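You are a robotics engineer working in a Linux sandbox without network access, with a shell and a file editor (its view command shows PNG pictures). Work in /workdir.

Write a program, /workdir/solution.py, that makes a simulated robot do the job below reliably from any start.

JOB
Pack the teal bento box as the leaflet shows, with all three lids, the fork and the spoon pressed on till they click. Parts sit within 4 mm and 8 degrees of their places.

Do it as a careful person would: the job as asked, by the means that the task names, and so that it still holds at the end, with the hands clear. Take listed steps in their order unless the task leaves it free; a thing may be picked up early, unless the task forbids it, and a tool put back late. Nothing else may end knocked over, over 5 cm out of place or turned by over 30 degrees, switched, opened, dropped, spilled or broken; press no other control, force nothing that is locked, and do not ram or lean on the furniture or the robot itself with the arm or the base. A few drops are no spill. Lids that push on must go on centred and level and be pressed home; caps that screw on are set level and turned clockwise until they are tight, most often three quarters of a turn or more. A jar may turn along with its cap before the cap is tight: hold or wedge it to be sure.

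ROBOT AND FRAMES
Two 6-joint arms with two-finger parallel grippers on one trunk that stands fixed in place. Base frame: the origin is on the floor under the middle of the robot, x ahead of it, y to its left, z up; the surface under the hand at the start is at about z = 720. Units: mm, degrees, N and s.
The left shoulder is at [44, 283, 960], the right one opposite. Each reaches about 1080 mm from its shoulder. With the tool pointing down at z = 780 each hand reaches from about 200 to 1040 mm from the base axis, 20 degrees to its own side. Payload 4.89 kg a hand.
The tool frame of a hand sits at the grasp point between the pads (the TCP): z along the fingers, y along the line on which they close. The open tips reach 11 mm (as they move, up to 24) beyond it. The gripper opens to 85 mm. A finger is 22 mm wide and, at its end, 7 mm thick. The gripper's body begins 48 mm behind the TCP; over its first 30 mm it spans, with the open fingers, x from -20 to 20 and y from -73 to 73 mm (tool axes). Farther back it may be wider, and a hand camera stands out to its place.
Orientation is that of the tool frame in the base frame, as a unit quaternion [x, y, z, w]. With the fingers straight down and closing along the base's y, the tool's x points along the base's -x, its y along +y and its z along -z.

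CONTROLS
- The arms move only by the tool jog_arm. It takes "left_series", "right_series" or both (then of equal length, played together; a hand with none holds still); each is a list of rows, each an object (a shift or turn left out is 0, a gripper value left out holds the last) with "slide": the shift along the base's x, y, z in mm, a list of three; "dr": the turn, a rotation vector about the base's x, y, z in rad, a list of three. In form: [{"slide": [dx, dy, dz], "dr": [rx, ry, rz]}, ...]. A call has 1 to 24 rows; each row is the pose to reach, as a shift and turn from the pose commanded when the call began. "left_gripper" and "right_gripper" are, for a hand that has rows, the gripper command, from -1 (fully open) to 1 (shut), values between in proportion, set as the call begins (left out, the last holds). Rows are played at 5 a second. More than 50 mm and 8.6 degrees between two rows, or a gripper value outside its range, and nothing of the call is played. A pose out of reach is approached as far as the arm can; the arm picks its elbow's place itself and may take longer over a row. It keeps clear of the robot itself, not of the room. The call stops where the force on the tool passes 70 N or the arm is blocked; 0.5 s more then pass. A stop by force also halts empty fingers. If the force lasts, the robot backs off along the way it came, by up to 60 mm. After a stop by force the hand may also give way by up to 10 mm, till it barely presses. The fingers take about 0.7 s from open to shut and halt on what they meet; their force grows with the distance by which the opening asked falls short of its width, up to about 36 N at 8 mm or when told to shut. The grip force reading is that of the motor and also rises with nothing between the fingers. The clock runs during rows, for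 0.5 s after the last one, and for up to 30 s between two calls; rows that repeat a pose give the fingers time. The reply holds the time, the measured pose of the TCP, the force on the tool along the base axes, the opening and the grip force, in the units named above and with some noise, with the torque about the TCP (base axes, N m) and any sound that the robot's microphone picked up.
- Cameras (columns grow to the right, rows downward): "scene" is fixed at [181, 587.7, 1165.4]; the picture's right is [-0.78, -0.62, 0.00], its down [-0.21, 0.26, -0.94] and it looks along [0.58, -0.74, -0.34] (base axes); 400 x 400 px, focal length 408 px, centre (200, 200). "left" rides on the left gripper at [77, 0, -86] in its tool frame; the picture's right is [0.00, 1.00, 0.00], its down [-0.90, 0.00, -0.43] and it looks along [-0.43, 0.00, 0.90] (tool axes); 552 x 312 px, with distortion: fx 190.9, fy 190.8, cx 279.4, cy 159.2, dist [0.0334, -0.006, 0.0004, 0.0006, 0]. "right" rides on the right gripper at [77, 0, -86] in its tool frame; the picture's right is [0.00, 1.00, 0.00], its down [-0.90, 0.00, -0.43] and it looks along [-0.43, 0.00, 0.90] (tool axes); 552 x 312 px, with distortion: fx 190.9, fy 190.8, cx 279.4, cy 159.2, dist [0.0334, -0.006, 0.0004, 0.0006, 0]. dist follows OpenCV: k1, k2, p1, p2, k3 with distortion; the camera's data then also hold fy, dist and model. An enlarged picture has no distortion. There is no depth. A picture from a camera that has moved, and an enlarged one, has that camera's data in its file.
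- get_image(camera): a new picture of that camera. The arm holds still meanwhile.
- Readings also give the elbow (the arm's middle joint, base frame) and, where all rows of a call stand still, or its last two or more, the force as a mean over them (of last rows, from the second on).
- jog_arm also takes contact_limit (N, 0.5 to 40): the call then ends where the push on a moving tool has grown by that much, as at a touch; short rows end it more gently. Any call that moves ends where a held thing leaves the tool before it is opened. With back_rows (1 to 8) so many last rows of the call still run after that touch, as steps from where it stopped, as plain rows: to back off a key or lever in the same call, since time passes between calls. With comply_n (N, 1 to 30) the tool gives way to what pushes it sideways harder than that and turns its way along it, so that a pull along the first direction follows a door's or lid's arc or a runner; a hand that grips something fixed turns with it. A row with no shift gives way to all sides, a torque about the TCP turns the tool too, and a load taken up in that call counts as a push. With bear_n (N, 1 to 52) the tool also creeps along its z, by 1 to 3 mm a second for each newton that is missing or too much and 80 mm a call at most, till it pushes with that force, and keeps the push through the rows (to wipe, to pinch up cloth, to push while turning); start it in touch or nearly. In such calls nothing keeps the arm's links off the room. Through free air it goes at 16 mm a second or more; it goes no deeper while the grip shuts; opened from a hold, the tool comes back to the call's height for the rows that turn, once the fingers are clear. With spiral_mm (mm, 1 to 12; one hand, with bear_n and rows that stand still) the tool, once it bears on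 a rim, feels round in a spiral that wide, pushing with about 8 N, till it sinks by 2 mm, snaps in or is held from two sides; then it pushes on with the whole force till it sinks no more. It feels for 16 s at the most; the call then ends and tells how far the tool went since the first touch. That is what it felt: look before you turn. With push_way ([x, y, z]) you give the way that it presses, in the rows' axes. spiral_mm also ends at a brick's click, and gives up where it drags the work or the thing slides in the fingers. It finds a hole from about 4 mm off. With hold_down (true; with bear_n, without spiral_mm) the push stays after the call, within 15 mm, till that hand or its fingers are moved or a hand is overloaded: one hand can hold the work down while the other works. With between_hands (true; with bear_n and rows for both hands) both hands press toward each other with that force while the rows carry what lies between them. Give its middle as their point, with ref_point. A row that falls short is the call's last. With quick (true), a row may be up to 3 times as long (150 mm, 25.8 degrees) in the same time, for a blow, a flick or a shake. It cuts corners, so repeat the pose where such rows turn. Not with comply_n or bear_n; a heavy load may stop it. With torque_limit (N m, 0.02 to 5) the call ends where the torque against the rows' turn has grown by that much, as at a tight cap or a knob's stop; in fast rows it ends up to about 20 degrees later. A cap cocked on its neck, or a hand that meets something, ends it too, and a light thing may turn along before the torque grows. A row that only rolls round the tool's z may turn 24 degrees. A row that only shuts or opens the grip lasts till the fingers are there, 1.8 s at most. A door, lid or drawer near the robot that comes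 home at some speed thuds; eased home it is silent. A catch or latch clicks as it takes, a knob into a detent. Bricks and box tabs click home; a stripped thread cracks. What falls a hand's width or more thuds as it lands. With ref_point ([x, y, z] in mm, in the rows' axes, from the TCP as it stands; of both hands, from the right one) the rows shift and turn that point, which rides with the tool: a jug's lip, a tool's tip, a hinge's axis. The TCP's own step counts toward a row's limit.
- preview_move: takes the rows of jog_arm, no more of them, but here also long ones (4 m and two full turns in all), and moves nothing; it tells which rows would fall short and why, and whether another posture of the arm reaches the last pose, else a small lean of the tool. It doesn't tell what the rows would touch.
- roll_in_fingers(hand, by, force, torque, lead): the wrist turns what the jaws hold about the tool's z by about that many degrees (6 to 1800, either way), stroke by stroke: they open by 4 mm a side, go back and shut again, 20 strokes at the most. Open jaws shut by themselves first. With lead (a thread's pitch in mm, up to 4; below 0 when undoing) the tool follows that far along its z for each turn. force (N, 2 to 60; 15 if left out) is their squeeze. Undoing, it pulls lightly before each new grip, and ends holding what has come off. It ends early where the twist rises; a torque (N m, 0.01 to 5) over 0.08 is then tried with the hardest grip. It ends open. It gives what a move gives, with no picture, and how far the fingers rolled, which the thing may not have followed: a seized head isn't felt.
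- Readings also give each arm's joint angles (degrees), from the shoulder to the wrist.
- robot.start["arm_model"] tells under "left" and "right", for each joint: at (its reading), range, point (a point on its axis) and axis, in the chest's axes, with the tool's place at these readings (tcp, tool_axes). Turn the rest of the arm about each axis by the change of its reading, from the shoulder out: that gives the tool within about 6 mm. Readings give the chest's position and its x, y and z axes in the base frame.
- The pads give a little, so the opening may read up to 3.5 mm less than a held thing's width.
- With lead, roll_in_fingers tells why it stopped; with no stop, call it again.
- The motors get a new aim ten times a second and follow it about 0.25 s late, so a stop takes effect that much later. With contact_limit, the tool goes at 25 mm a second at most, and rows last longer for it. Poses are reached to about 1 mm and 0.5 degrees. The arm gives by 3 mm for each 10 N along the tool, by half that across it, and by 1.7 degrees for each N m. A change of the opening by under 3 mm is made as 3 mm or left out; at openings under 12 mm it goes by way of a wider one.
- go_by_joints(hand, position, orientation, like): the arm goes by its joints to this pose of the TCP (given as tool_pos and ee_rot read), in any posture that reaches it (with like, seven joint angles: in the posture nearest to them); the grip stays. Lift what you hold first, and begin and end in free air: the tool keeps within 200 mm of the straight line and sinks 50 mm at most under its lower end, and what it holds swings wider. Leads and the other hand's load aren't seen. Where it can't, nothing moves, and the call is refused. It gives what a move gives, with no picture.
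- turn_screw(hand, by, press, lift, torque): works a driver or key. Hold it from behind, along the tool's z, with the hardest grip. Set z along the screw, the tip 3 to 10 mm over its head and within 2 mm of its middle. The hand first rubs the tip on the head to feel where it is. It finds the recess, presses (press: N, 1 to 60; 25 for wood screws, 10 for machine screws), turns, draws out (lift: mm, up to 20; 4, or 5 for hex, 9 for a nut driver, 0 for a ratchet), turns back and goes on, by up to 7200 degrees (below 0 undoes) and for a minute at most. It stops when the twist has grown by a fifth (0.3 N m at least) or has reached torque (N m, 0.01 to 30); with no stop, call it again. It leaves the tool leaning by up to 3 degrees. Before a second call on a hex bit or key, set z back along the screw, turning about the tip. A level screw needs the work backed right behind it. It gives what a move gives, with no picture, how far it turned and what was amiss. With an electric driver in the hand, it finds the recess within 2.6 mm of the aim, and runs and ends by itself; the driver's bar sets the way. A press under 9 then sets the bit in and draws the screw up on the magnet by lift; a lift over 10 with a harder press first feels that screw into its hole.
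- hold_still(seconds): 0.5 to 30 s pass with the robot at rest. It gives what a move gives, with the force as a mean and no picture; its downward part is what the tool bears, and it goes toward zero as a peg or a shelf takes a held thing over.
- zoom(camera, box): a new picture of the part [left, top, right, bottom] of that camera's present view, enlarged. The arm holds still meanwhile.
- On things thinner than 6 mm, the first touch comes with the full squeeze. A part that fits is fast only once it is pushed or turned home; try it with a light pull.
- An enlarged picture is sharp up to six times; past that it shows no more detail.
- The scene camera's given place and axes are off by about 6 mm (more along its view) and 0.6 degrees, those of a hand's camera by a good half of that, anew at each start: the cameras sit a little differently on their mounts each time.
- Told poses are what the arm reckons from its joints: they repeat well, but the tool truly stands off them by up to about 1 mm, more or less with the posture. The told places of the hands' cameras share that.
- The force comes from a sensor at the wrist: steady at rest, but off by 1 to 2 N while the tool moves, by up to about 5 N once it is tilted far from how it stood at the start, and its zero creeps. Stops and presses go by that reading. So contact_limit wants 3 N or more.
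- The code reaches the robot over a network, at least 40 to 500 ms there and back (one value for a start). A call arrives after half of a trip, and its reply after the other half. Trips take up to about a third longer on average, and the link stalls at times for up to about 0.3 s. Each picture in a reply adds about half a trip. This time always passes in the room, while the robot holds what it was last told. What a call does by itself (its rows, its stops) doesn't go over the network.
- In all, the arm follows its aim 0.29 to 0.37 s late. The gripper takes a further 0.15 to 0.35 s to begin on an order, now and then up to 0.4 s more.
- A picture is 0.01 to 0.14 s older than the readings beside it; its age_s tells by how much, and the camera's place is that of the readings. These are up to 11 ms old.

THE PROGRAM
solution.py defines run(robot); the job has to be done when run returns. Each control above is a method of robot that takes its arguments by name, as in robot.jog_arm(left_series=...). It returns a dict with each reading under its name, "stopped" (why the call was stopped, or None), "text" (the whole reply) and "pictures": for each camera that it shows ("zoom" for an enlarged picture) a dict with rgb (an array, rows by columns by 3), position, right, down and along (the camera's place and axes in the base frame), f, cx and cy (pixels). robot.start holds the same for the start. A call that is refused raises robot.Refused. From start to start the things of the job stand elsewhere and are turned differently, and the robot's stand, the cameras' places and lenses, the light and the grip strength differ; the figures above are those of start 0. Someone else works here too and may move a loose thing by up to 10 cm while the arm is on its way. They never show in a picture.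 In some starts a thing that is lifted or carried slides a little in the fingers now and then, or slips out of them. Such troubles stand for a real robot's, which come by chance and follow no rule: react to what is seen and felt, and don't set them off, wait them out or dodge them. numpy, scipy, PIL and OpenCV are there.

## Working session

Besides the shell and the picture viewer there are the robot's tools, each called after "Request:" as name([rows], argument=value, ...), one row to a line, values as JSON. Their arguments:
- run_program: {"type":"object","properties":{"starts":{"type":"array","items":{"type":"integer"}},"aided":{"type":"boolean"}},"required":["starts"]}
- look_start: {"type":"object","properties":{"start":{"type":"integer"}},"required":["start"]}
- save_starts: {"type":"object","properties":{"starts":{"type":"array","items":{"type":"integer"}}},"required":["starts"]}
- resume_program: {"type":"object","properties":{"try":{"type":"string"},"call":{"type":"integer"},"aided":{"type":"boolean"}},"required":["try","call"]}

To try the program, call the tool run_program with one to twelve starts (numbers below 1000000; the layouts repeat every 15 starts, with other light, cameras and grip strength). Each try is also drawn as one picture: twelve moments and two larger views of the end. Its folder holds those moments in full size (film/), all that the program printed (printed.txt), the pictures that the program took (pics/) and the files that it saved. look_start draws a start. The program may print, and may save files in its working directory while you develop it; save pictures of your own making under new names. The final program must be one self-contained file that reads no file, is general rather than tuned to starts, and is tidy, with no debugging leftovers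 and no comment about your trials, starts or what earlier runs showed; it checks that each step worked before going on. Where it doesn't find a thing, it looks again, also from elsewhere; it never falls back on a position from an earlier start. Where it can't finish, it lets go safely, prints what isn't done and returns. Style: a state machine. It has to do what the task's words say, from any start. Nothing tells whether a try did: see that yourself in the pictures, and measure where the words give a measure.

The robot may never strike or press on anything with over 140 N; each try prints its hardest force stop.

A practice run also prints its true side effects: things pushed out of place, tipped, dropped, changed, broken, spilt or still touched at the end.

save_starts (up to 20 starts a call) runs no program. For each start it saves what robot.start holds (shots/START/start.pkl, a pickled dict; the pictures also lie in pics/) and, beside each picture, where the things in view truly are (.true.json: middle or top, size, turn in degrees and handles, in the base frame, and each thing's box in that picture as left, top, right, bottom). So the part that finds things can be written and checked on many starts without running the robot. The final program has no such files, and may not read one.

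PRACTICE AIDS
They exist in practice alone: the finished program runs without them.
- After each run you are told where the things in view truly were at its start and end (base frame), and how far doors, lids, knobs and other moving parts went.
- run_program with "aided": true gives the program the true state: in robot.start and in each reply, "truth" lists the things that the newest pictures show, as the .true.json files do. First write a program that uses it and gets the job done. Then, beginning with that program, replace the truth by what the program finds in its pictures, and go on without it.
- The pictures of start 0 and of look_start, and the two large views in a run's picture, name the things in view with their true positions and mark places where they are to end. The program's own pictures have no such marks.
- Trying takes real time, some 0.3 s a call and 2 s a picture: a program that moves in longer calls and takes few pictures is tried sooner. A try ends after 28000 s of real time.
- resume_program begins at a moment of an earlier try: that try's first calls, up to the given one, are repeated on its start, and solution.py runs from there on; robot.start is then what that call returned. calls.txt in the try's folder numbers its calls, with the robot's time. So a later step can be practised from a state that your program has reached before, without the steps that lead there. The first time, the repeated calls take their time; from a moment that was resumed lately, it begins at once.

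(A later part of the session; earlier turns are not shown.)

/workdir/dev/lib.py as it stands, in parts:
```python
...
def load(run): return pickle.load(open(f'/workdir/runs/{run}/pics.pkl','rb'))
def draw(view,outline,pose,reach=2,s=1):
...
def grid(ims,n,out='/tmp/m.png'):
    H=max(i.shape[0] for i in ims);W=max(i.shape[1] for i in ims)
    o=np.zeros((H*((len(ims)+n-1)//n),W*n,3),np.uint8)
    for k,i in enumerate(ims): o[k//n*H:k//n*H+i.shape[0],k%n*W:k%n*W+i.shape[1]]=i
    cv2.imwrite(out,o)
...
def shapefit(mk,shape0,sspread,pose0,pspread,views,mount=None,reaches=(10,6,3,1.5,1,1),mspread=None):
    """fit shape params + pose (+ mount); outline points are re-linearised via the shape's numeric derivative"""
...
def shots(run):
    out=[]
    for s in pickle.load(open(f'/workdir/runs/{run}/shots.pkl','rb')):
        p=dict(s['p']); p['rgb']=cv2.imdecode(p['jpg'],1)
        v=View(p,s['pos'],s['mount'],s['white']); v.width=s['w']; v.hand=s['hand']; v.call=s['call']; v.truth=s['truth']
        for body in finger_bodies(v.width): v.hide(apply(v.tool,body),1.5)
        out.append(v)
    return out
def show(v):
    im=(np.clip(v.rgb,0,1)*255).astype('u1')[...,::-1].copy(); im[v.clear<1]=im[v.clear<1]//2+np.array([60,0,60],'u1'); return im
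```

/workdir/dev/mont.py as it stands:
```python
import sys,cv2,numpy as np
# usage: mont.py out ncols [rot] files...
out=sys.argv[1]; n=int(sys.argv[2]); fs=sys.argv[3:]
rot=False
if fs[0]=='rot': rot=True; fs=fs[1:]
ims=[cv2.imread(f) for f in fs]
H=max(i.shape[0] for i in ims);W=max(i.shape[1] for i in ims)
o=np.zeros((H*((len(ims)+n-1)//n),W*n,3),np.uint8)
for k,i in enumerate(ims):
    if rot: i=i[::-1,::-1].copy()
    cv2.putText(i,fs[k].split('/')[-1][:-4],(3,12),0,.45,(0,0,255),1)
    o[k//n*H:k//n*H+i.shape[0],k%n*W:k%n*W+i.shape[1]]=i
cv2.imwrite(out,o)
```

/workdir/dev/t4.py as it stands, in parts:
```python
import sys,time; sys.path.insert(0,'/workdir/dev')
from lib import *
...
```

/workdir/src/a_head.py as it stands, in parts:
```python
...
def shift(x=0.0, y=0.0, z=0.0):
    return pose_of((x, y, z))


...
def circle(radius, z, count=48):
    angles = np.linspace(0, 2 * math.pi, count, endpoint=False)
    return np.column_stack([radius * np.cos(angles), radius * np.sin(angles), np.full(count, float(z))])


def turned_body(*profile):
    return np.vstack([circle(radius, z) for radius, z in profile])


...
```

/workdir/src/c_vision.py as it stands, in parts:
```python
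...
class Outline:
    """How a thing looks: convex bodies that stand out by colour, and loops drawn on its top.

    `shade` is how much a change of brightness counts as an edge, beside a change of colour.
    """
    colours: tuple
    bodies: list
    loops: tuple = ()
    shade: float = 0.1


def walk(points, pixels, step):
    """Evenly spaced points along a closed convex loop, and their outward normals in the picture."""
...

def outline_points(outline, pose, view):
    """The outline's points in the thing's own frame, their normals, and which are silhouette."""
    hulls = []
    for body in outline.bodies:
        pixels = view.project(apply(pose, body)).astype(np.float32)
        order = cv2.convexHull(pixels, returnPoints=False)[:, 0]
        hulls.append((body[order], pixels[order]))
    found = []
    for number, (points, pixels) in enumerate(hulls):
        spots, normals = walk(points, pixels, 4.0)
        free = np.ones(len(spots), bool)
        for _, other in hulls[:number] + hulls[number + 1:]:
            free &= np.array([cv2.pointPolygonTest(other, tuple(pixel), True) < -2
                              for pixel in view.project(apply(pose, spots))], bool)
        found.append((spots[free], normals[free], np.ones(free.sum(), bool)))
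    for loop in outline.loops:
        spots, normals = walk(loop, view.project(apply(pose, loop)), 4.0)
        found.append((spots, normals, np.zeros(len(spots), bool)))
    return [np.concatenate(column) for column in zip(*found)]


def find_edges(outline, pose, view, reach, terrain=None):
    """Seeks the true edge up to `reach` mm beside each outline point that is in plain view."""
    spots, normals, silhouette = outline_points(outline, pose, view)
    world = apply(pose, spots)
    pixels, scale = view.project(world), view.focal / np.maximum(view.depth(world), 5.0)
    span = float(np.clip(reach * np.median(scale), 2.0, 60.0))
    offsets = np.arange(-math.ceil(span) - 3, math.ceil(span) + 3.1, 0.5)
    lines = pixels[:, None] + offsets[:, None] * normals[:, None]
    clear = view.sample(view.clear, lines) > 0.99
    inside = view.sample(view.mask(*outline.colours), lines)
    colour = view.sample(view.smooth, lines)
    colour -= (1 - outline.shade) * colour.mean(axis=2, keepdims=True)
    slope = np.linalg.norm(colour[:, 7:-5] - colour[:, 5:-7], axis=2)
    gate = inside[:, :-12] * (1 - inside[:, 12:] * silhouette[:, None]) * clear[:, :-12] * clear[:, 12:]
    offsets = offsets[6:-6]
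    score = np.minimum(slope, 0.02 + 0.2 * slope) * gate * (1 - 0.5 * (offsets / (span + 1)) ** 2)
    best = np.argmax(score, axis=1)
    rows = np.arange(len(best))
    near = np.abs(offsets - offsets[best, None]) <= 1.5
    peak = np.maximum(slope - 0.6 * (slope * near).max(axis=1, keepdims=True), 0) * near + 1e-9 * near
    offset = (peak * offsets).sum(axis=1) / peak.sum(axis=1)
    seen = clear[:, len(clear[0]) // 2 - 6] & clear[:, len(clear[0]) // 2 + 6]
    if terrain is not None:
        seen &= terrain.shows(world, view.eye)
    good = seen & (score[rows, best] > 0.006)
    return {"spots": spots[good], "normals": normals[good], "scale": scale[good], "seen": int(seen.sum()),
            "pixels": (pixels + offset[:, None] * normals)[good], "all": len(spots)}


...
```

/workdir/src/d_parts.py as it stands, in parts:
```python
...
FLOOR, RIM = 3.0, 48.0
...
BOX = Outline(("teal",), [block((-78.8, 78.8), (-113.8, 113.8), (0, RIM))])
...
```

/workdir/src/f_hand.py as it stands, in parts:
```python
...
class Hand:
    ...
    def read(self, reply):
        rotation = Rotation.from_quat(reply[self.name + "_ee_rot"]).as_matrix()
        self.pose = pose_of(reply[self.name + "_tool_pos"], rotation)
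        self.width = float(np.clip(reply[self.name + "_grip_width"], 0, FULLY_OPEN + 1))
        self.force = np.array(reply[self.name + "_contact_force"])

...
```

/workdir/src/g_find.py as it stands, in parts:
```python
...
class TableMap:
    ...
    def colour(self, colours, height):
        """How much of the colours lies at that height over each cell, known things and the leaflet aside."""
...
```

```bash
cd /workdir && cat > dev/lg.sh <<'E'
#!/bin/bash
# lg.sh run [from] [to]
awk -v a=${2:-0} -v b=${3:-99999} '$1>=a && $1<=b' /workdir/runs/$1/log.txt | grep -vE '^ *[0-9]+ (sight|grasp|carry|set_down|release|check)$' | sed -E 's/ +/ /g; s/\[ /[/g; s/ \]/]/g; s/\{.contact_limit.: ([0-9.]+)\}/cl\1/; s/ \{\}//; s/stopped in //' | cut -c1-${W:-170}
E
chmod +x dev/lg.sh; dev/lg.sh 016_start1 47 | grep -vE "fit#.*\[[0-9]+\] " | head -120
```

```text
 48 cpu 5s
 48 found [('big li', 901, -455, 746), ('ice pa', 673, -224, 735), ('pot li', 744, 191, 736), ('pot li', 650, 43, 734), ('spoon', 687, -407, 742), ('carrot', 664, 218, 75
 49 ===== right divider try 1 L cost 6.5 w 3 room 12.9 tilt 23 24 [867.7 230.8 746.9]
 53 fit#0 DIVIDER [19, 20] m 0.86 sh 0.85 [867.7 229.8 729.] lean 1.0 d [0.3 -1.5 0.] rot [-2.7 -1. -0.]
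 53 fit#1 DIVIDER [19, 20] m 0.79 sh 0.84 [867.5 230.5 729.3] lean 0.0 d [-0.2 0.4 -0.] rot [-0. -0. 0.1]
 54 l [847.4 230.4 802.2] F [-0.8 0. -0.2] w 20.8 0.1 
 55 l cl6 [847.4 230.5 772.7] F [-0.8 0.1 0.6] w 20.8 0.2 
 56 l [847.4 230.5 772.7] F [-0.9 0.2 0.6] w 2.9 23.1 
 60 fit#6 BOX [21, 22] m 0.95 sh 0.56 [846.3 -129.7 729.3] lean 0.0 d [-0.9 -0.1 0.] rot [-0. -0. 0.1]
 60 place [846. -167.7 732.4]
 61 l [826.4 -168. 833.3] F [-0.6 0.6 0.2] w 2.9 23.7 
 62 l [826.8 -161. 825.6] F [-0.3 0.8 0.] w 2.9 22.8 
 63 l cl6 [826.6 -161. 817.6] F [-0.4 0.5 0.3] w 2.9 23.1 
 64 l [825.5 -168.4 816.4] F [-0.3 0.6 0.3] w 2.9 22.9 
 65 l cl12 [826. -167.9 776.6] F [-1. 0.7 1.8] w 2.9 23.0 row 23 : ; the commanded pose now lies on the row's line, as far along as the tool got
 66 l [825.8 -168.2 776.5] F [-1. -0.2 0.2] w 20.8 0.1 
 67 l [825.9 -168.3 821.1] F [-1.2 0.4 -0.5] w 20.8 0.1 
 67 left at [0.1 0. 0.8] rot [0.2 -0.1 0.2]
 71 fit#7 DIVIDER [23, 24] m 1.00 sh 0.37 [845.5 -167.7 733.1] lean 0.3 d [-0.5 -0. 0.7] rot [0.3 -0.1 0.]
 71 fit#8 DIVIDER [23, 24] m 1.00 sh 0.38 [846. -168.1 732.4] lean 0.0 d [0.6 -0.3 0.] rot [-0. -0. 0.]
 71 checked [0. -0.4 0.] rot [0. 0. 0.1] True
 71 ===== left divider try 1 L cost 3.7 w 3 room 14.0 tilt 17 16 [867.7 267.8 746.9]
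 75 fit#9 DIVIDER [25, 26] m 0.76 sh 0.75 [867.5 264.7 728.9] lean 1.0 d [0.2 -5.5 -0.2] rot [-8.9 -1.4 -0.]
 75 fit#10 DIVIDER [25, 26] m 0.74 sh 0.75 [866.4 265.4 729.3] lean 0.0 d [-1.1 0.3 -0.] rot [-0. -0. -0.]
 76 l [862.3 265.5 802.1] F [-0.5 -0.2 0.1] w 22.1 0.1 
 77 l cl6 [862.5 265.5 773.3] F [-0.4 0.1 0.6] w 22.1 0.1 
 78 l [862.5 265.5 773.3] F [-0.3 0. 0.8] w 2.9 22.3 
 82 fit#15 BOX [27, 28] m 0.65 sh 0.52 [846.4 -130.7 729.3] lean 0.0 d [-0.9 -1.1 0.] rot [-0. -0. -0.2]
 82 place [846.4 -93.7 732.3]
 83 l [842.5 -94.2 834.] F [-0.5 0.5 0.] w 2.9 22.8 
 84 l [843.3 -92.7 825.9] F [0. 0.3 0.4] w 2.9 23.2 
 85 l cl6 [842.5 -92.3 818.] F [-0.2 -0.2 0.2] w 2.9 22.4 
 86 l [842. -93.8 816.4] F [-0.7 0.1 0.1] w 2.9 23.2 
 87 l cl12 [842.3 -93.8 777.2] F [-0.2 0.2 0.9] w 2.9 22.8 row 23 : ; the commanded pose now lies on the row's line, as far along as the tool got
 88 l [842.3 -93.8 777.2] F [-0.4 0. 0.6] w 20.8 0.0 
 89 l [842.3 -93.9 821.8] F [-0.7 0.3 0.] w 20.8 0.0 
 89 left at [-0.3 0.2 0.9] rot [0.2 0. 0.2]
 93 fit#16 DIVIDER [29, 30] m 0.99 sh 0.42 [845.9 -93.7 733.] lean 0.1 d [-0.5 0. 0.7] rot [-0.1 -0.1 0.3]
 93 fit#17 DIVIDER [29, 30] m 1.00 sh 0.42 [846.9 -93.9 732.3] lean 0.0 d [1. -0.2 0.] rot [-0. -0. 0.]
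 93 checked [0.5 -0.1 0.] rot [0. 0. 0.3] True
 94 ===== pepper pot try 1 R cost 9.6 w 47 room 14.0 tilt 27 24 [936.6 46.1 744.3]
 98 fit#18 PEPPER_POT [31, 32] m 0.77 sh 1.00 [935.8 45. 729.4] lean 1.4 d [-1.6 -1.1 -0.8] rot [-0.1 1.4 0.9]
 98 fit#19 PEPPER_POT [31, 32] m 0.78 sh 1.00 [935.2 45. 729.4] lean 0.0 d [-0.2 -0. 0.] rot [0. -0. 0.1]
 99 r [930.8 42.9 795.3] F [0.1 0.6 -0.7] w 66.0 0.0 
 100 r cl6 [931.5 42. 767.7] F [-0.5 0.7 -1.5] w 66.0 0.0 
 101 r [931.6 42. 768.] F [-0.1 1. 0.2] w 46.3 23.3 
 106 fit#24 BOX [33, 34] m 0.62 sh 0.06 [845.3 -130.8 729.4] lean 0.0 d [-1.6 -0.1 0.] rot [-0. -0. -0.2]
 106 place [882.4 -204.8 732.3]
 107 r [879.9 -200.7 827.7] F [-0.7 -0.1 -2.4] w 46.3 23.5 
 108 r cl6 [879.6 -201.1 779.3] F [-0.8 -0.1 -1.8] w 46.3 23.4 
 109 r cl8 [879.8 -201.3 772.1] F [-0.4 -0.3 -0.9] w 46.3 23.6 row 17 : ; the commanded pose now lies on the row's line, as far along as the tool got
 110 r [879.8 -201.3 772.2] F [-0.8 -0.1 -1.8] w 55.1 0.0 
 111 r [879.6 -201.1 816.9] F [-0.9 0.3 -2.1] w 55.1 0.0 
 111 left at [0.1 -0.3 1.3] rot [-0. -0.1 0.1]
 115 fit#25 PEPPER_POT [35, 36] m 0.52 sh 1.00 [882.9 -205.7 733.9] lean 5.5 d [0.6 -0.8 1.6] rot [-4.8 -2.6 2.1]
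 115 fit#26 PEPPER_POT [35, 36] m 0.36 sh 1.00 [883.9 -205.9 732.3] lean 0.0 d [1.6 -1.4 0.] rot [-0. -0. -1.4]
 115 checked [0.6 -0.8 1.6] rot [-4.8 -2.6 2.1] False
 115 ===== pepper pot try 2 R cost 8.4 w 47 room 3.7 tilt 5 0 [882.3 -204.5 747.9]
 119 fit#27 PEPPER_POT [37, 38] m 0.78 sh 1.00 [883.4 -205.6 733.8] lean 1.8 d [0.4 0.1 -0.] rot [3.3 1.6 0.7]
 119 fit#28 PEPPER_POT [37, 38] m 0.36 sh 1.00 [881.3 -204.1 737.4] lean 0.0 d [-1.8 1.2 -0.] rot [-0. 0. 0.3]
 120 r [882.9 -205.5 808.9] F [-0.5 0.4 -1.] w 56.4 0.1 
 121 r cl6 [882.4 -204.6 770.9] F [-0.3 0.3 -0.5] w 56.4 0.0 
 122 r [882.5 -204.6 771.1] F [-0.5 0.2 -0.3] w 46.8 22.6 
 126 fit#33 BOX [39, 40] m 0.79 sh 0.21 [845.9 -131.8 729.4] lean 0.0 d [-1. -1.2 0.] rot [-0. -0. -0.]
 126 place [882.8 -206.9 732.4]
 127 r [882.6 -207.1 826.9] F [-0.4 0.9 -1.3] w 46.8 22.6 
 128 r cl6 [882.6 -207. 777.6] F [-0.5 0.6 -0.7] w 46.8 22.2 
 129 r cl8 [882.9 -207.3 771.4] F [-0.4 0.1 0.3] w 46.8 22.5 row 16 : ; the commanded pose now lies on the row's line, as far along as the tool got
 130 r [883.6 -206.5 771.3] F [-0.4 0. -0.2] w 54.3 0.1 
 131 r [883.6 -207.1 816.] F [0. 0.7 -1.] w 54.3 0.1 
 131 left at [0.2 -0.3 1.7] rot [0.1 0. 0.2]
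 135 fit#34 PEPPER_POT [41, 42] m 0.47 sh 1.00 [890.5 -201.8 735.3] lean 18.5 d [7.7 5.1 2.9] rot [10.8 -15. 1.]
 135 fit#35 PEPPER_POT [41, 42] m 0.53 sh 1.00 [884.9 -205.9 732.4] lean 0.0 d [-2. -1.5 0.] rot [0. -0. 1.1]
 135 checked [2.1 0.9 0.] rot [0. 0. 1.3] True
 136 ===== tofu pot try 1 L cost 12.8 w 47 room 13.4 tilt 16 16 [987.9 176.7 736.9]
 140 fit#36 TOFU_POT [43, 44] m 0.67 sh 1.00 [981. 177.7 726.5] lean 16.8 d [-7. 1.1 3.7] rot [-0. 17. -4.6]
 140 fit#37 TOFU_POT [43, 44] m 0.21 sh 1.00 [982.3 177.7 729.3] lean 0.0 d [-2.8 0.1 -0.] rot [-0. 0. 0.5]
 140 ===== tofu pot try 2 L cost 10.8 staged w 47 room 14.0 tilt 17 32 [985.1 177.7 740.1]
 144 fit#38 TOFU_POT [45, 46] m 0.68 sh 1.00 [981. 177.8 726.7] lean 16.8 d [-0. 0.1 0.1] rot [1.8 0. 6.6]
 144 fit#39 TOFU_POT [45, 46] m 0.21 sh 1.00 [982.8 178.5 729.3] lean 0.0 d [-2.3 0.7 -0.] rot [-0. 0. -0.1]
 145 l [986.9 179. 798.] F [-0.2 0.8 -0.3] w 66.8 0.0 
 146 l cl6 [986.2 179.3 764.6] F [-0.3 0.8 0.2] w 66.8 0.0 
 147 l [986.3 179.3 764.6] F [-0.3 0.6 -0.2] w 46.3 24.2 
 151 place [674.5 130.7 729.3]
 152 l [668. 132.3 815.9] F [-1. 1.2 -0.4] w 46.3 24.5 
 153 l cl6 [669.4 131.8 769.2] F [-1.1 1.1 0.2] w 46.3 24.3 
 154 l cl5 [669.4 132.1 767.2] F [-0.7 1. 1.1] w 46.3 24.2 row 9 : ; the commanded pose now lies on the row's line, as far along as the tool got
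 155 l [669.3 132.1 767.2] F [-0.9 1.1 0.5] w 64.5 0.1 
 156 l [669.3 132. 811.5] F [-0.9 1. -0.7] w 64.5 0.1 
 156 left at [0.5 0. 0.5] rot [0.2 0.3 0.3]
 160 fit#44 TOFU_POT [49, 50] m 0.56 sh 1.00 [676.3 129.9 729.3] lean 3.5 d [1.8 -0.8 0.] rot [-2.6 -2.3 2.9]
 160 fit#45 TOFU_POT [49, 50] m 0.63 sh 1.00 [676.5 130.1 729.3] lean 0.0 d [0.8 -0.5 0.] rot [-0. -0. -0.3]
 160 checked [2. -0.7 0.] rot [-0. -0. 2.7] False
 161 ===== tofu pot try 3 R cost 5.1 w 47 room 14.0 tilt 0 0 [676.5 130.1 743.4]
 165 fit#46 TOFU_POT [51, 52] m 0.57 sh 1.00 [680.8 135.4 731.2] lean 17.5 d [4.3 5.4 1.9] rot [14.3 -10.2 5.1]
 165 fit#47 TOFU_POT [51, 52] m 0.82 sh 1.00 [676.8 129.4 729.4] lean 0.0 d [-1.6 -2.5 0.] rot [0. -0. 0.3]
 166 r [676.8 129.4 794.] F [-0.2 0.5 -0.7] w 66.3 0.0 
 167 r cl6 [677. 129.8 766.6] F [-0.2 0.7 -0.4] w 66.3 0.1 
 168 r [676.9 129.8 766.7] F [-0.1 0.4 -0.9] w 46.0 27.9 
 172 fit#52 BOX [53, 54] m 0.54 sh 0.09 [846.3 -131.2 729.4] lean 0.0 d [-0.6 -0.5 -0.] rot [0. 0. -0.1]
 172 place [809.6 -205.1 732.3]
 173 r [810.6 -206.7 827.2] F [-0.5 0.2 -0.8] w 46.0 27.5 
 174 r cl6 [810.6 -207. 775.8] F [-0.4 1. -1.1] w 46.0 27.3 
 175 r cl8 [810.4 -206.5 771.9] F [-1.2 1. 1.1] w 46.0 27.8 row 11 : ; the commanded pose now lies on the row's line, as far along as the tool got
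 176 r [811.4 -206.1 772.] F [-0.2 0.6 -0.5] w 54.9 0.0 
 177 r [811.4 -206.3 816.6] F [-0.3 0.8 -1.2] w 54.9 0.1 
 177 left at [-0.1 -0. 3.9] rot [-0. -0.4 0.1]
 181 fit#53 TOFU_POT [55, 56] m 0.46 sh 1.00 [817.3 -209.9 736.1] lean 20.0 d [7.7 -4.8 3.8] rot [-9. -17.9 0.1]
 181 fit#54 TOFU_POT [55, 56] m 0.47 sh 1.00 [810.5 -206.5 737.4] lean 0.0 d [-2.4 1.2 0.] rot [0. 0. 0.7]
 181 checked [-0.1 -0. 3.9] rot [-0. -0.4 0.1] False
 181 SKIP
 181 survey
 200 cpu 5s
 200 found [('big li', 901, -455, 746), ('ice pa', 674, -224, 739), ('pot li', 650, 43, 731), ('pot li', 744, 191, 734), ('spoon', 687, -406, 742), ('carrot', 664, 218, 7
 202 ===== pepper pot's lid try 1 R cost 12.3 w 54 room 14.0 tilt 1 0 [650. 43.2 731.4]
 207 fit#55 POT_LID [65, 66] m 0.98 sh 1.00 [650. 42.6 729.1] lean 0.9 d [-0. -0.6 2.2] rot [-0.1 -0.2 0.2]
 207 fit#56 POT_LID [65, 66] m 0.98 sh 1.00 [649.9 42.7 729.4] lean 0.0 d [-0.1 0.1 -0.] rot [0. -0. -0.4]
 208 r [650.2 43.1 792.3] F [-0.7 0.7 -0.6] w 72.8 0.1 
 209 r cl6 [649.7 42.9 750.5] F [0.2 1.1 -0.9] w 72.8 0.1 
 210 r [649.6 42.9 750.4] F [0. 0.9 -0.8] w 53.6 23.9 
```

```bash
cd /workdir && cat > dev/vf.py <<'E'
import sys; sys.path.insert(0,'/workdir/dev')
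from lib import *
# vf.py run fitno...   draws the fits ; 'sN' = plain shot N
run=sys.argv[1]; V=shots(run); F=pickle.load(open(f'/workdir/runs/{run}/fits.pkl','rb')); ims=[]
for a in sys.argv[2:]:
    if a[0]=='s': im=show(V[int(a[1:])]); cv2.putText(im,a,(3,12),0,.45,(0,0,255),1); ims.append(im); continue
    f=F[int(a)]; o=BOX if f['kind']=='BOX' else globals()[f['kind']].outline
    for n in f['views']:
        im=draw(V[n],o,f['pose']); cv2.putText(im,f'{a}:{n}',(3,12),0,.45,(0,0,255),1); ims.append(im)
grid(ims,3)
E
python dev/vf.py 016_start1 19 20 26 45 35
```

```text
(no output)
```

View /tmp/m.png

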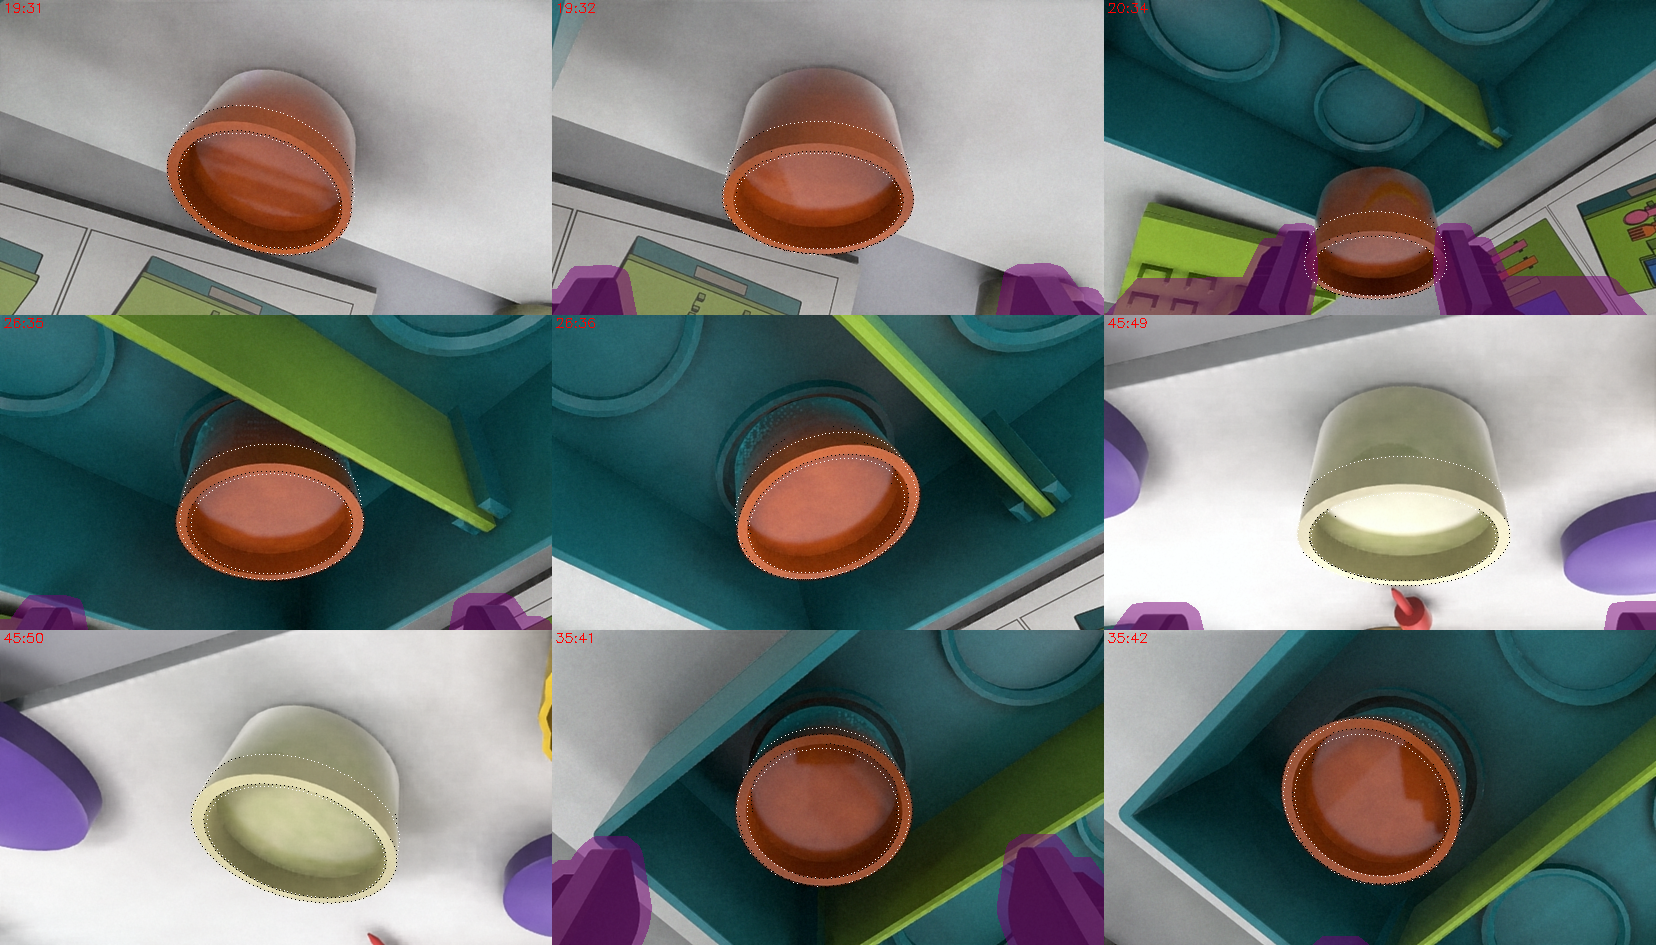

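```bash
cd /workdir && dev/lg.sh 016_start1 210 | cut -c1-150 | head -50; echo; dev/lg.sh 016_start4 47 | grep -vE "fit#.*\[[0-9]+\] " | cut -c1-150| head -50
```

```text
 210 r [649.6 42.9 750.4] F [0. 0.9 -0.8] w 53.6 23.9 
 214 fit#57 POT_LID [68] m 0.99 sh 0.70 [885.4 -205.8 789.2] lean 0.1 d [0.1 -0.2 0.1] rot [-0. -0. 0.]
 214 fit#58 POT_LID [68] m 1.00 sh 0.70 [885. -205.4 790.3] lean 0.1 d [-0.2 0.3 1.2] rot [0. -0. 0.]
 214 fit#59 POT_LID [68] m 1.00 sh 0.70 [885.2 -205.5 789.9] lean 0.8 d [-0. 0.1 0.8] rot [-0.2 -0.7 0.]
 214 fit#60 POT_LID [68] m 1.00 sh 0.70 [885.2 -205.5 789.9] lean 0.8 d [-0. 0.2 0.9] rot [-0.1 -0.7 0.]
 214 fit#61 PEPPER_POT [67, 68] m 0.60 sh 0.62 [884.8 -205.7 732.4] lean 0.0 d [-0.1 0.2 0.] rot [-0. -0. -0.]
 214 place [884.8 -205.7 753.7]
 215 r [884.9 -205.5 810.] F [-0.4 0.3 -0.8] w 53.6 24.6 
 216 r cl6 [884.3 -205.2 785.1] F [-0.5 0.6 -0.3] w 53.6 24.4 
 217 r cl30 [884.7 -205.9 769.7] F [-2.4 -2. 15.7] w 53.6 24.0 
 218 r [884.4 -205.8 771.3] F [0.1 0.3 -0.8] w 58.5 0.0 
 219 r [884. -205.9 805.3] F [-0.7 1.1 -0.8] w 58.5 0.0 
 219 left at [0.6 -0.5 -4.9] rot [0.2 -0.6 -0.3]
 223 fit#62 POT_LID [69, 70] m 0.79 sh 1.00 [884.5 -205.5 757.4] lean 0.2 d [-0.3 0.2 3.7] rot [-0.1 0.1 0.4]
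 223 fit#63 POT_LID [69, 70] m 0.41 sh 1.00 [887. -206.6 753.7] lean 0.0 d [2.4 -1.1 0.] rot [-0. -0. 0.5]
 223 checked [-0.3 0.2 3.7] rot [-0.1 0.1 0.4] False
 223 ===== pepper pot's lid try 2 R cost 13.1 w 54 room 14.0 tilt 8 8 [743.8 190.8 734.4]
 227 fit#64 POT_LID [71, 72] m 0.93 sh 1.00 [744. 190.1 729.7] lean 0.3 d [-0. -0.5 -0.3] rot [3. 2.6 1.9]
 227 fit#65 POT_LID [71, 72] m 0.93 sh 1.00 [744.1 190.2 729.4] lean 0.0 d [0.1 0.1 0.] rot [0. 0. 0.1]
 228 r [742.8 189.4 793.1] F [-0.8 0.8 -0.8] w 73.3 0.1 
 229 r cl6 [743.3 188.3 751.2] F [-0.7 0.6 -0.1] w 73.3 0.1 
 230 r [743.3 188.3 751.2] F [-0.9 0.9 -0.2] w 53.6 23.6 
 234 fit#66 POT_LID [74] m 0.27 sh 0.70 [884.8 -206.3 789.9] lean 0.2 d [0.5 -0.6 0.3] rot [-0. -0. -0.]
 234 fit#67 POT_LID [74] m 0.57 sh 0.70 [884.2 -205.6 791.5] lean 0.2 d [-0.1 0.1 1.8] rot [0. -0. 0.]
 234 fit#68 POT_LID [74] m 0.45 sh 0.72 [880.9 -201.5 793.] lean 7.4 d [-3.4 4.1 3.4] rot [-5.1 -5. 0.]
 234 fit#69 POT_LID [74] m 0.48 sh 0.69 [877.9 -198. 794.3] lean 85.9 d [-6.5 7.7 4.7] rot [65.1 56.4 0.2]
 234 fit#70 PEPPER_POT [73, 74] m 0.00 sh 0.00 [884.9 -205.9 732.4] lean 0.0 d [0. 0. 0.] rot [0. 0. 0.]
 234 place [884.9 -205.9 753.7]
 235 r [884.6 -204.5 811.5] F [-0.2 0.6 -1.] w 53.6 22.7 
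 236 r cl6 [883.5 -204.8 787.5] F [-0.6 0.8 -0.1] w 53.6 23.1 row 7 : ; the commanded pose now lies on the row's line, as far along as the tool got
 236 !! Blocked('the pot lid met something on its way down')
 236 recover
 238 survey
 257 cpu 5s
 257 found [('big li', 901, -455, 746), ('ice pa', 674, -224, 739), ('spoon', 687, -406, 742), ('carrot', 664, 218, 748), ('brocco', 863, 158, 746), (
 257 survey
 275 cpu 5s
 275 found [('big li', 902, -456, 746), ('ice pa', 674, -224, 738), ('spoon', 687, -407, 742), ('carrot', 664, 218, 749), ('brocco', 863, 158, 747), (

 47 cpu 5s
 47 found [('big li', 879, -310, 746), ('ice pa', 626, -31, 734), ('pot li', 731, 365, 732), ('pot li', 663, 113, 734), ('spoon', 687, -306, 742), ('c
 48 ===== right divider try 1 L cost 3.7 w 3 room 13.3 tilt 17 16 [867.5 330.2 747.6]
 52 fit#0 DIVIDER [19, 20] m 0.76 sh 0.82 [866.5 330.2 729.3] lean 0.8 d [-1.3 -0.3 -0.3] rot [-0.1 0.5 0.]
 52 fit#1 DIVIDER [19, 20] m 0.76 sh 0.82 [866.4 329.8 729.1] lean 0.0 d [0. -0.2 0.] rot [0. -0. -0.]
 53 l [862.8 329.7 801.8] F [0. -0.1 -0.7] w 21.2 0.1 
 54 l cl6 [862.9 329.9 772.4] F [-0.3 -0.4 -0.6] w 21.2 0.0 
 55 l [862.9 329.9 772.5] F [-0.2 -0.2 -0.3] w 2.8 34.6 
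 58 l [843.1 -67.4 832.3] F [0. 0.2 -0.7] w 0.0 29.4 row 4 : the held thing left the tool
 58 !! Blocked('row 4 (left hand): the held thing left the tool; the commanded pose is now the measured one')
 58 recover
 60 survey
 79 cpu 5s
 79 found [('big li', 879, -310, 746), ('ice pa', 626, -32, 734), ('pot li', 730, 365, 736), ('pot li', 663, 113, 734), ('spoon', 687, -306, 742), ('c
 80 ===== right divider try 2 L cost 3.7 w 3 room 14.0 tilt 17 16 [866.9 366.6 746.5]
 84 fit#2 DIVIDER [30, 31] m 0.77 sh 0.82 [866.8 363.8 728.8] lean 0.9 d [-0.1 -4.4 0.2] rot [-6.3 -0.1 0.1]
 84 fit#3 DIVIDER [30, 31] m 0.78 sh 0.81 [866.8 364.4 729.1] lean 0.0 d [-0. 0.3 -0.] rot [-0. -0. 0.]
 85 l [863.4 364.7 801.7] F [-0.5 -0.3 -0.8] w 22.0 0.0 
 86 l cl6 [863.4 364.7 772.7] F [-0.3 -0.4 -0.1] w 22.0 0.1 
 87 l [863.4 364.7 772.7] F [-0.3 -0.4 -0.3] w 2.8 34.9 
 91 !! Blocked('the divider is not seen between the fingers')
 91 recover
 93 survey
 112 cpu 5s
 112 found [('big li', 879, -310, 746), ('ice pa', 626, -32, 734), ('pot li', 731, 365, 736), ('pot li', 663, 113, 734), ('spoon', 687, -306, 742), ('
 112 survey
 129 cpu 5s
 129 found [('big li', 879, -310, 747), ('ice pa', 626, -31, 737), ('pot li', 731, 365, 732), ('pot li', 663, 112, 733), ('spoon', 688, -305, 739), ('
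```

```bash
cd /workdir && dev/lg.sh 016_start4 88 92; python dev/vf.py 016_start4 s21 s22 s32 s33 4 7 && cp /tmp/m.png /tmp/m1.png; python dev/vf.py 016_start1 57 62 s73 s74; python dev/mont.py /tmp/m.png 1 /tmp/m1.png /tmp/m.png
```

```text
 91 fit#4 DIVIDER [33] m 0.04 sh 0.45 [847.2 -67.1 789.2] lean 0.2 d [-0.1 -0. -0.] rot [0. -0. 0.]
 91 fit#5 DIVIDER [33] m 0.06 sh 0.45 [847. -67.1 789.2] lean 0.2 d [-0.2 -0. -0.1] rot [-0. -0. 0.]
 91 fit#6 DIVIDER [33] m 0.22 sh 0.44 [846.1 -67.2 789.1] lean 4.3 d [-1.1 -0.1 -0.2] rot [0.5 -4.5 1.3]
 91 fit#7 DIVIDER [33] m 0.00 sh 0.46 [847.1 -67.1 789.1] lean 1.4 d [-0.1 -0. -0.2] rot [0. -1.6 0.3]
 91 !! Blocked('the divider is not seen between the fingers')
 91 recover
```

View /tmp/m.png

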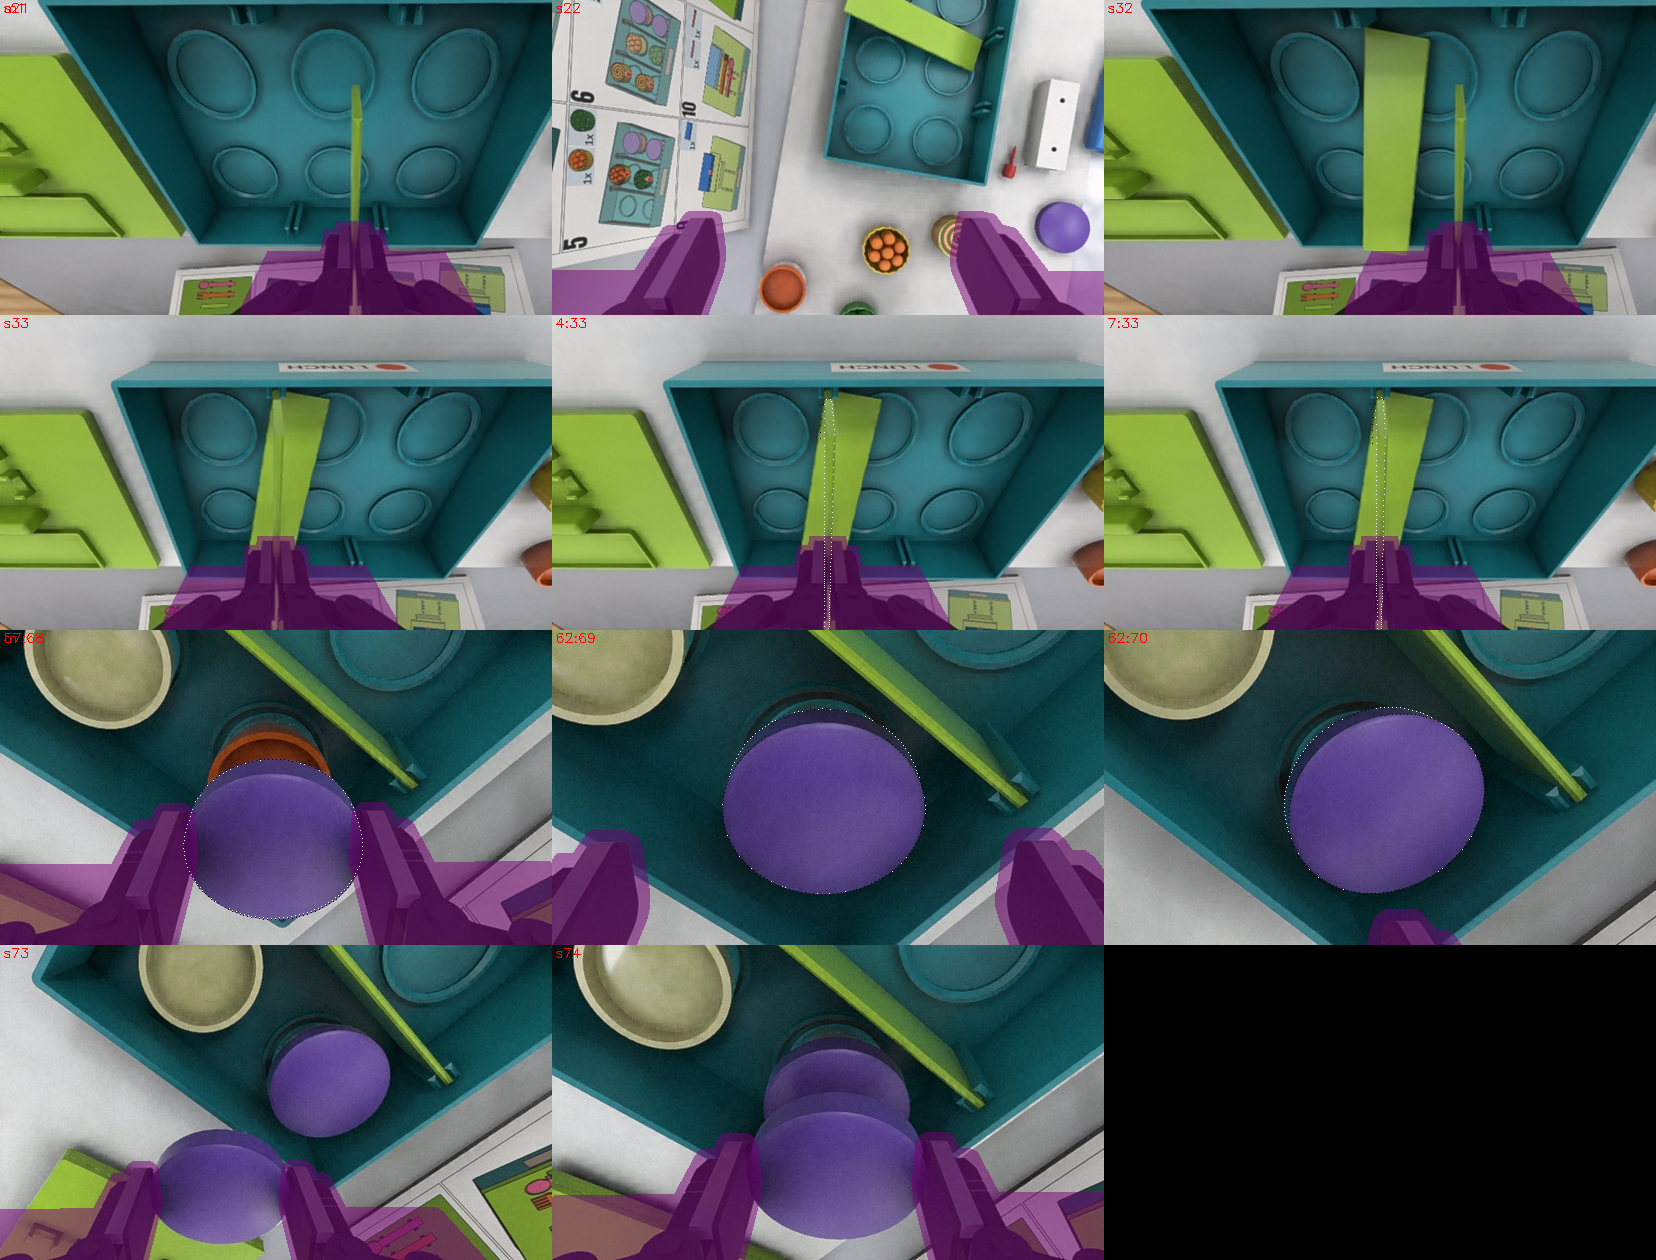

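```bash
cd /workdir
python - <<'E'
s=open('src/c_vision.py').read()
s=s.replace('''    """How a thing looks: convex bodies that stand out by colour, and loops drawn on its top.

    `shade` is how much a change of brightness counts as an edge, beside a change of colour.
    """
    colours: tuple
    bodies: list
    loops: tuple = ()
    shade: float = 0.1
''','''    """How a thing looks: convex bodies that stand out by colour, and loops drawn on its top.

    The `vague` bodies belong to it too, but have no edges to go by. `shade` is how much a change
    of brightness counts as an edge of a body, beside a change of colour.
    """
    colours: tuple
    bodies: list
    loops: tuple = ()
    vague: tuple = ()
    shade: float = 0.1
''')
s=s.replace('''def outline_points(outline, pose, view):''','''def outline_points(outline, pose, view, with_loops=True):''')
s=s.replace('''    for body in outline.bodies:
        pixels''','''    for body in [*outline.bodies, *outline.vague]:
        pixels''')
s=s.replace("in enumerate(hulls):","in enumerate(hulls[:len(outline.bodies)]):")
s=s.replace("for loop in outline.loops:","for loop in outline.loops if with_loops else ():")
s=s.replace("outline_points(outline, pose, view)\n    world","outline_points(outline, pose, view, reach < 2.5)\n    world")
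s=s.replace("colour -= (1 - outline.shade) * colour.mean(axis=2, keepdims=True)","colour -= np.where(silhouette, 1 - outline.shade, 0.3)[:, None, None] * colour.mean(axis=2, keepdims=True)")
open('src/c_vision.py','w').write(s)
E
cat > dev/t5.py <<'E'
import sys; sys.path.insert(0,'/workdir/dev')
from lib import *
V=shots('016_start1')
for col,vs,p in (('pepper',(31,32),(935.6,45,729.4)),('tofu',(49,50),(676.5,130.1,729.3)),('tofu',(51,52),(676.8,129.4,729.4)),('pepper',(41,42),(884.9,-205.9,733.2)),('tofu',(55,56),(810.9,-205.9,733.2))):
    def mk(r,ri,zt): return Outline((col,),[turned_body((r,21.3),(r,zt))],[circle(r,zt),circle(ri,zt)],[turned_body((21.3,0),(21.3,22))])
    pose,sh,_,q=shapefit(mk,[23.5,20.8,28.3],[1,1,1],shift(*p),[2,2,.01,1e-5,1e-5,1e-5],[V[i] for i in vs],reaches=(2,1.5,1.2,1))
    print(col,pose[:3,3],sh,q)
E
python dev/t5.py
```

```text
pepper [935.39  45.02 729.4 ] [23.62 21.02 28.04] (np.float64(0.04440270226435981), 635, 635)
tofu [676.24 130.16 729.3 ] [23.55 20.96 28.32] (np.float64(0.04109077044692129), 602, 671)
tofu [676.64 129.16 729.4 ] [23.57 20.98 28.44] (np.float64(0.05636892340748957), 688, 688)
pepper [ 883.94 -206.56  733.2 ] [23.71 21.03 28.38] (np.float64(0.03465938574521345), 689, 691)
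tofu [ 809.9  -206.15  733.2 ] [23.63 20.96 28.84] (np.float64(0.038135266305894214), 690, 690)
```

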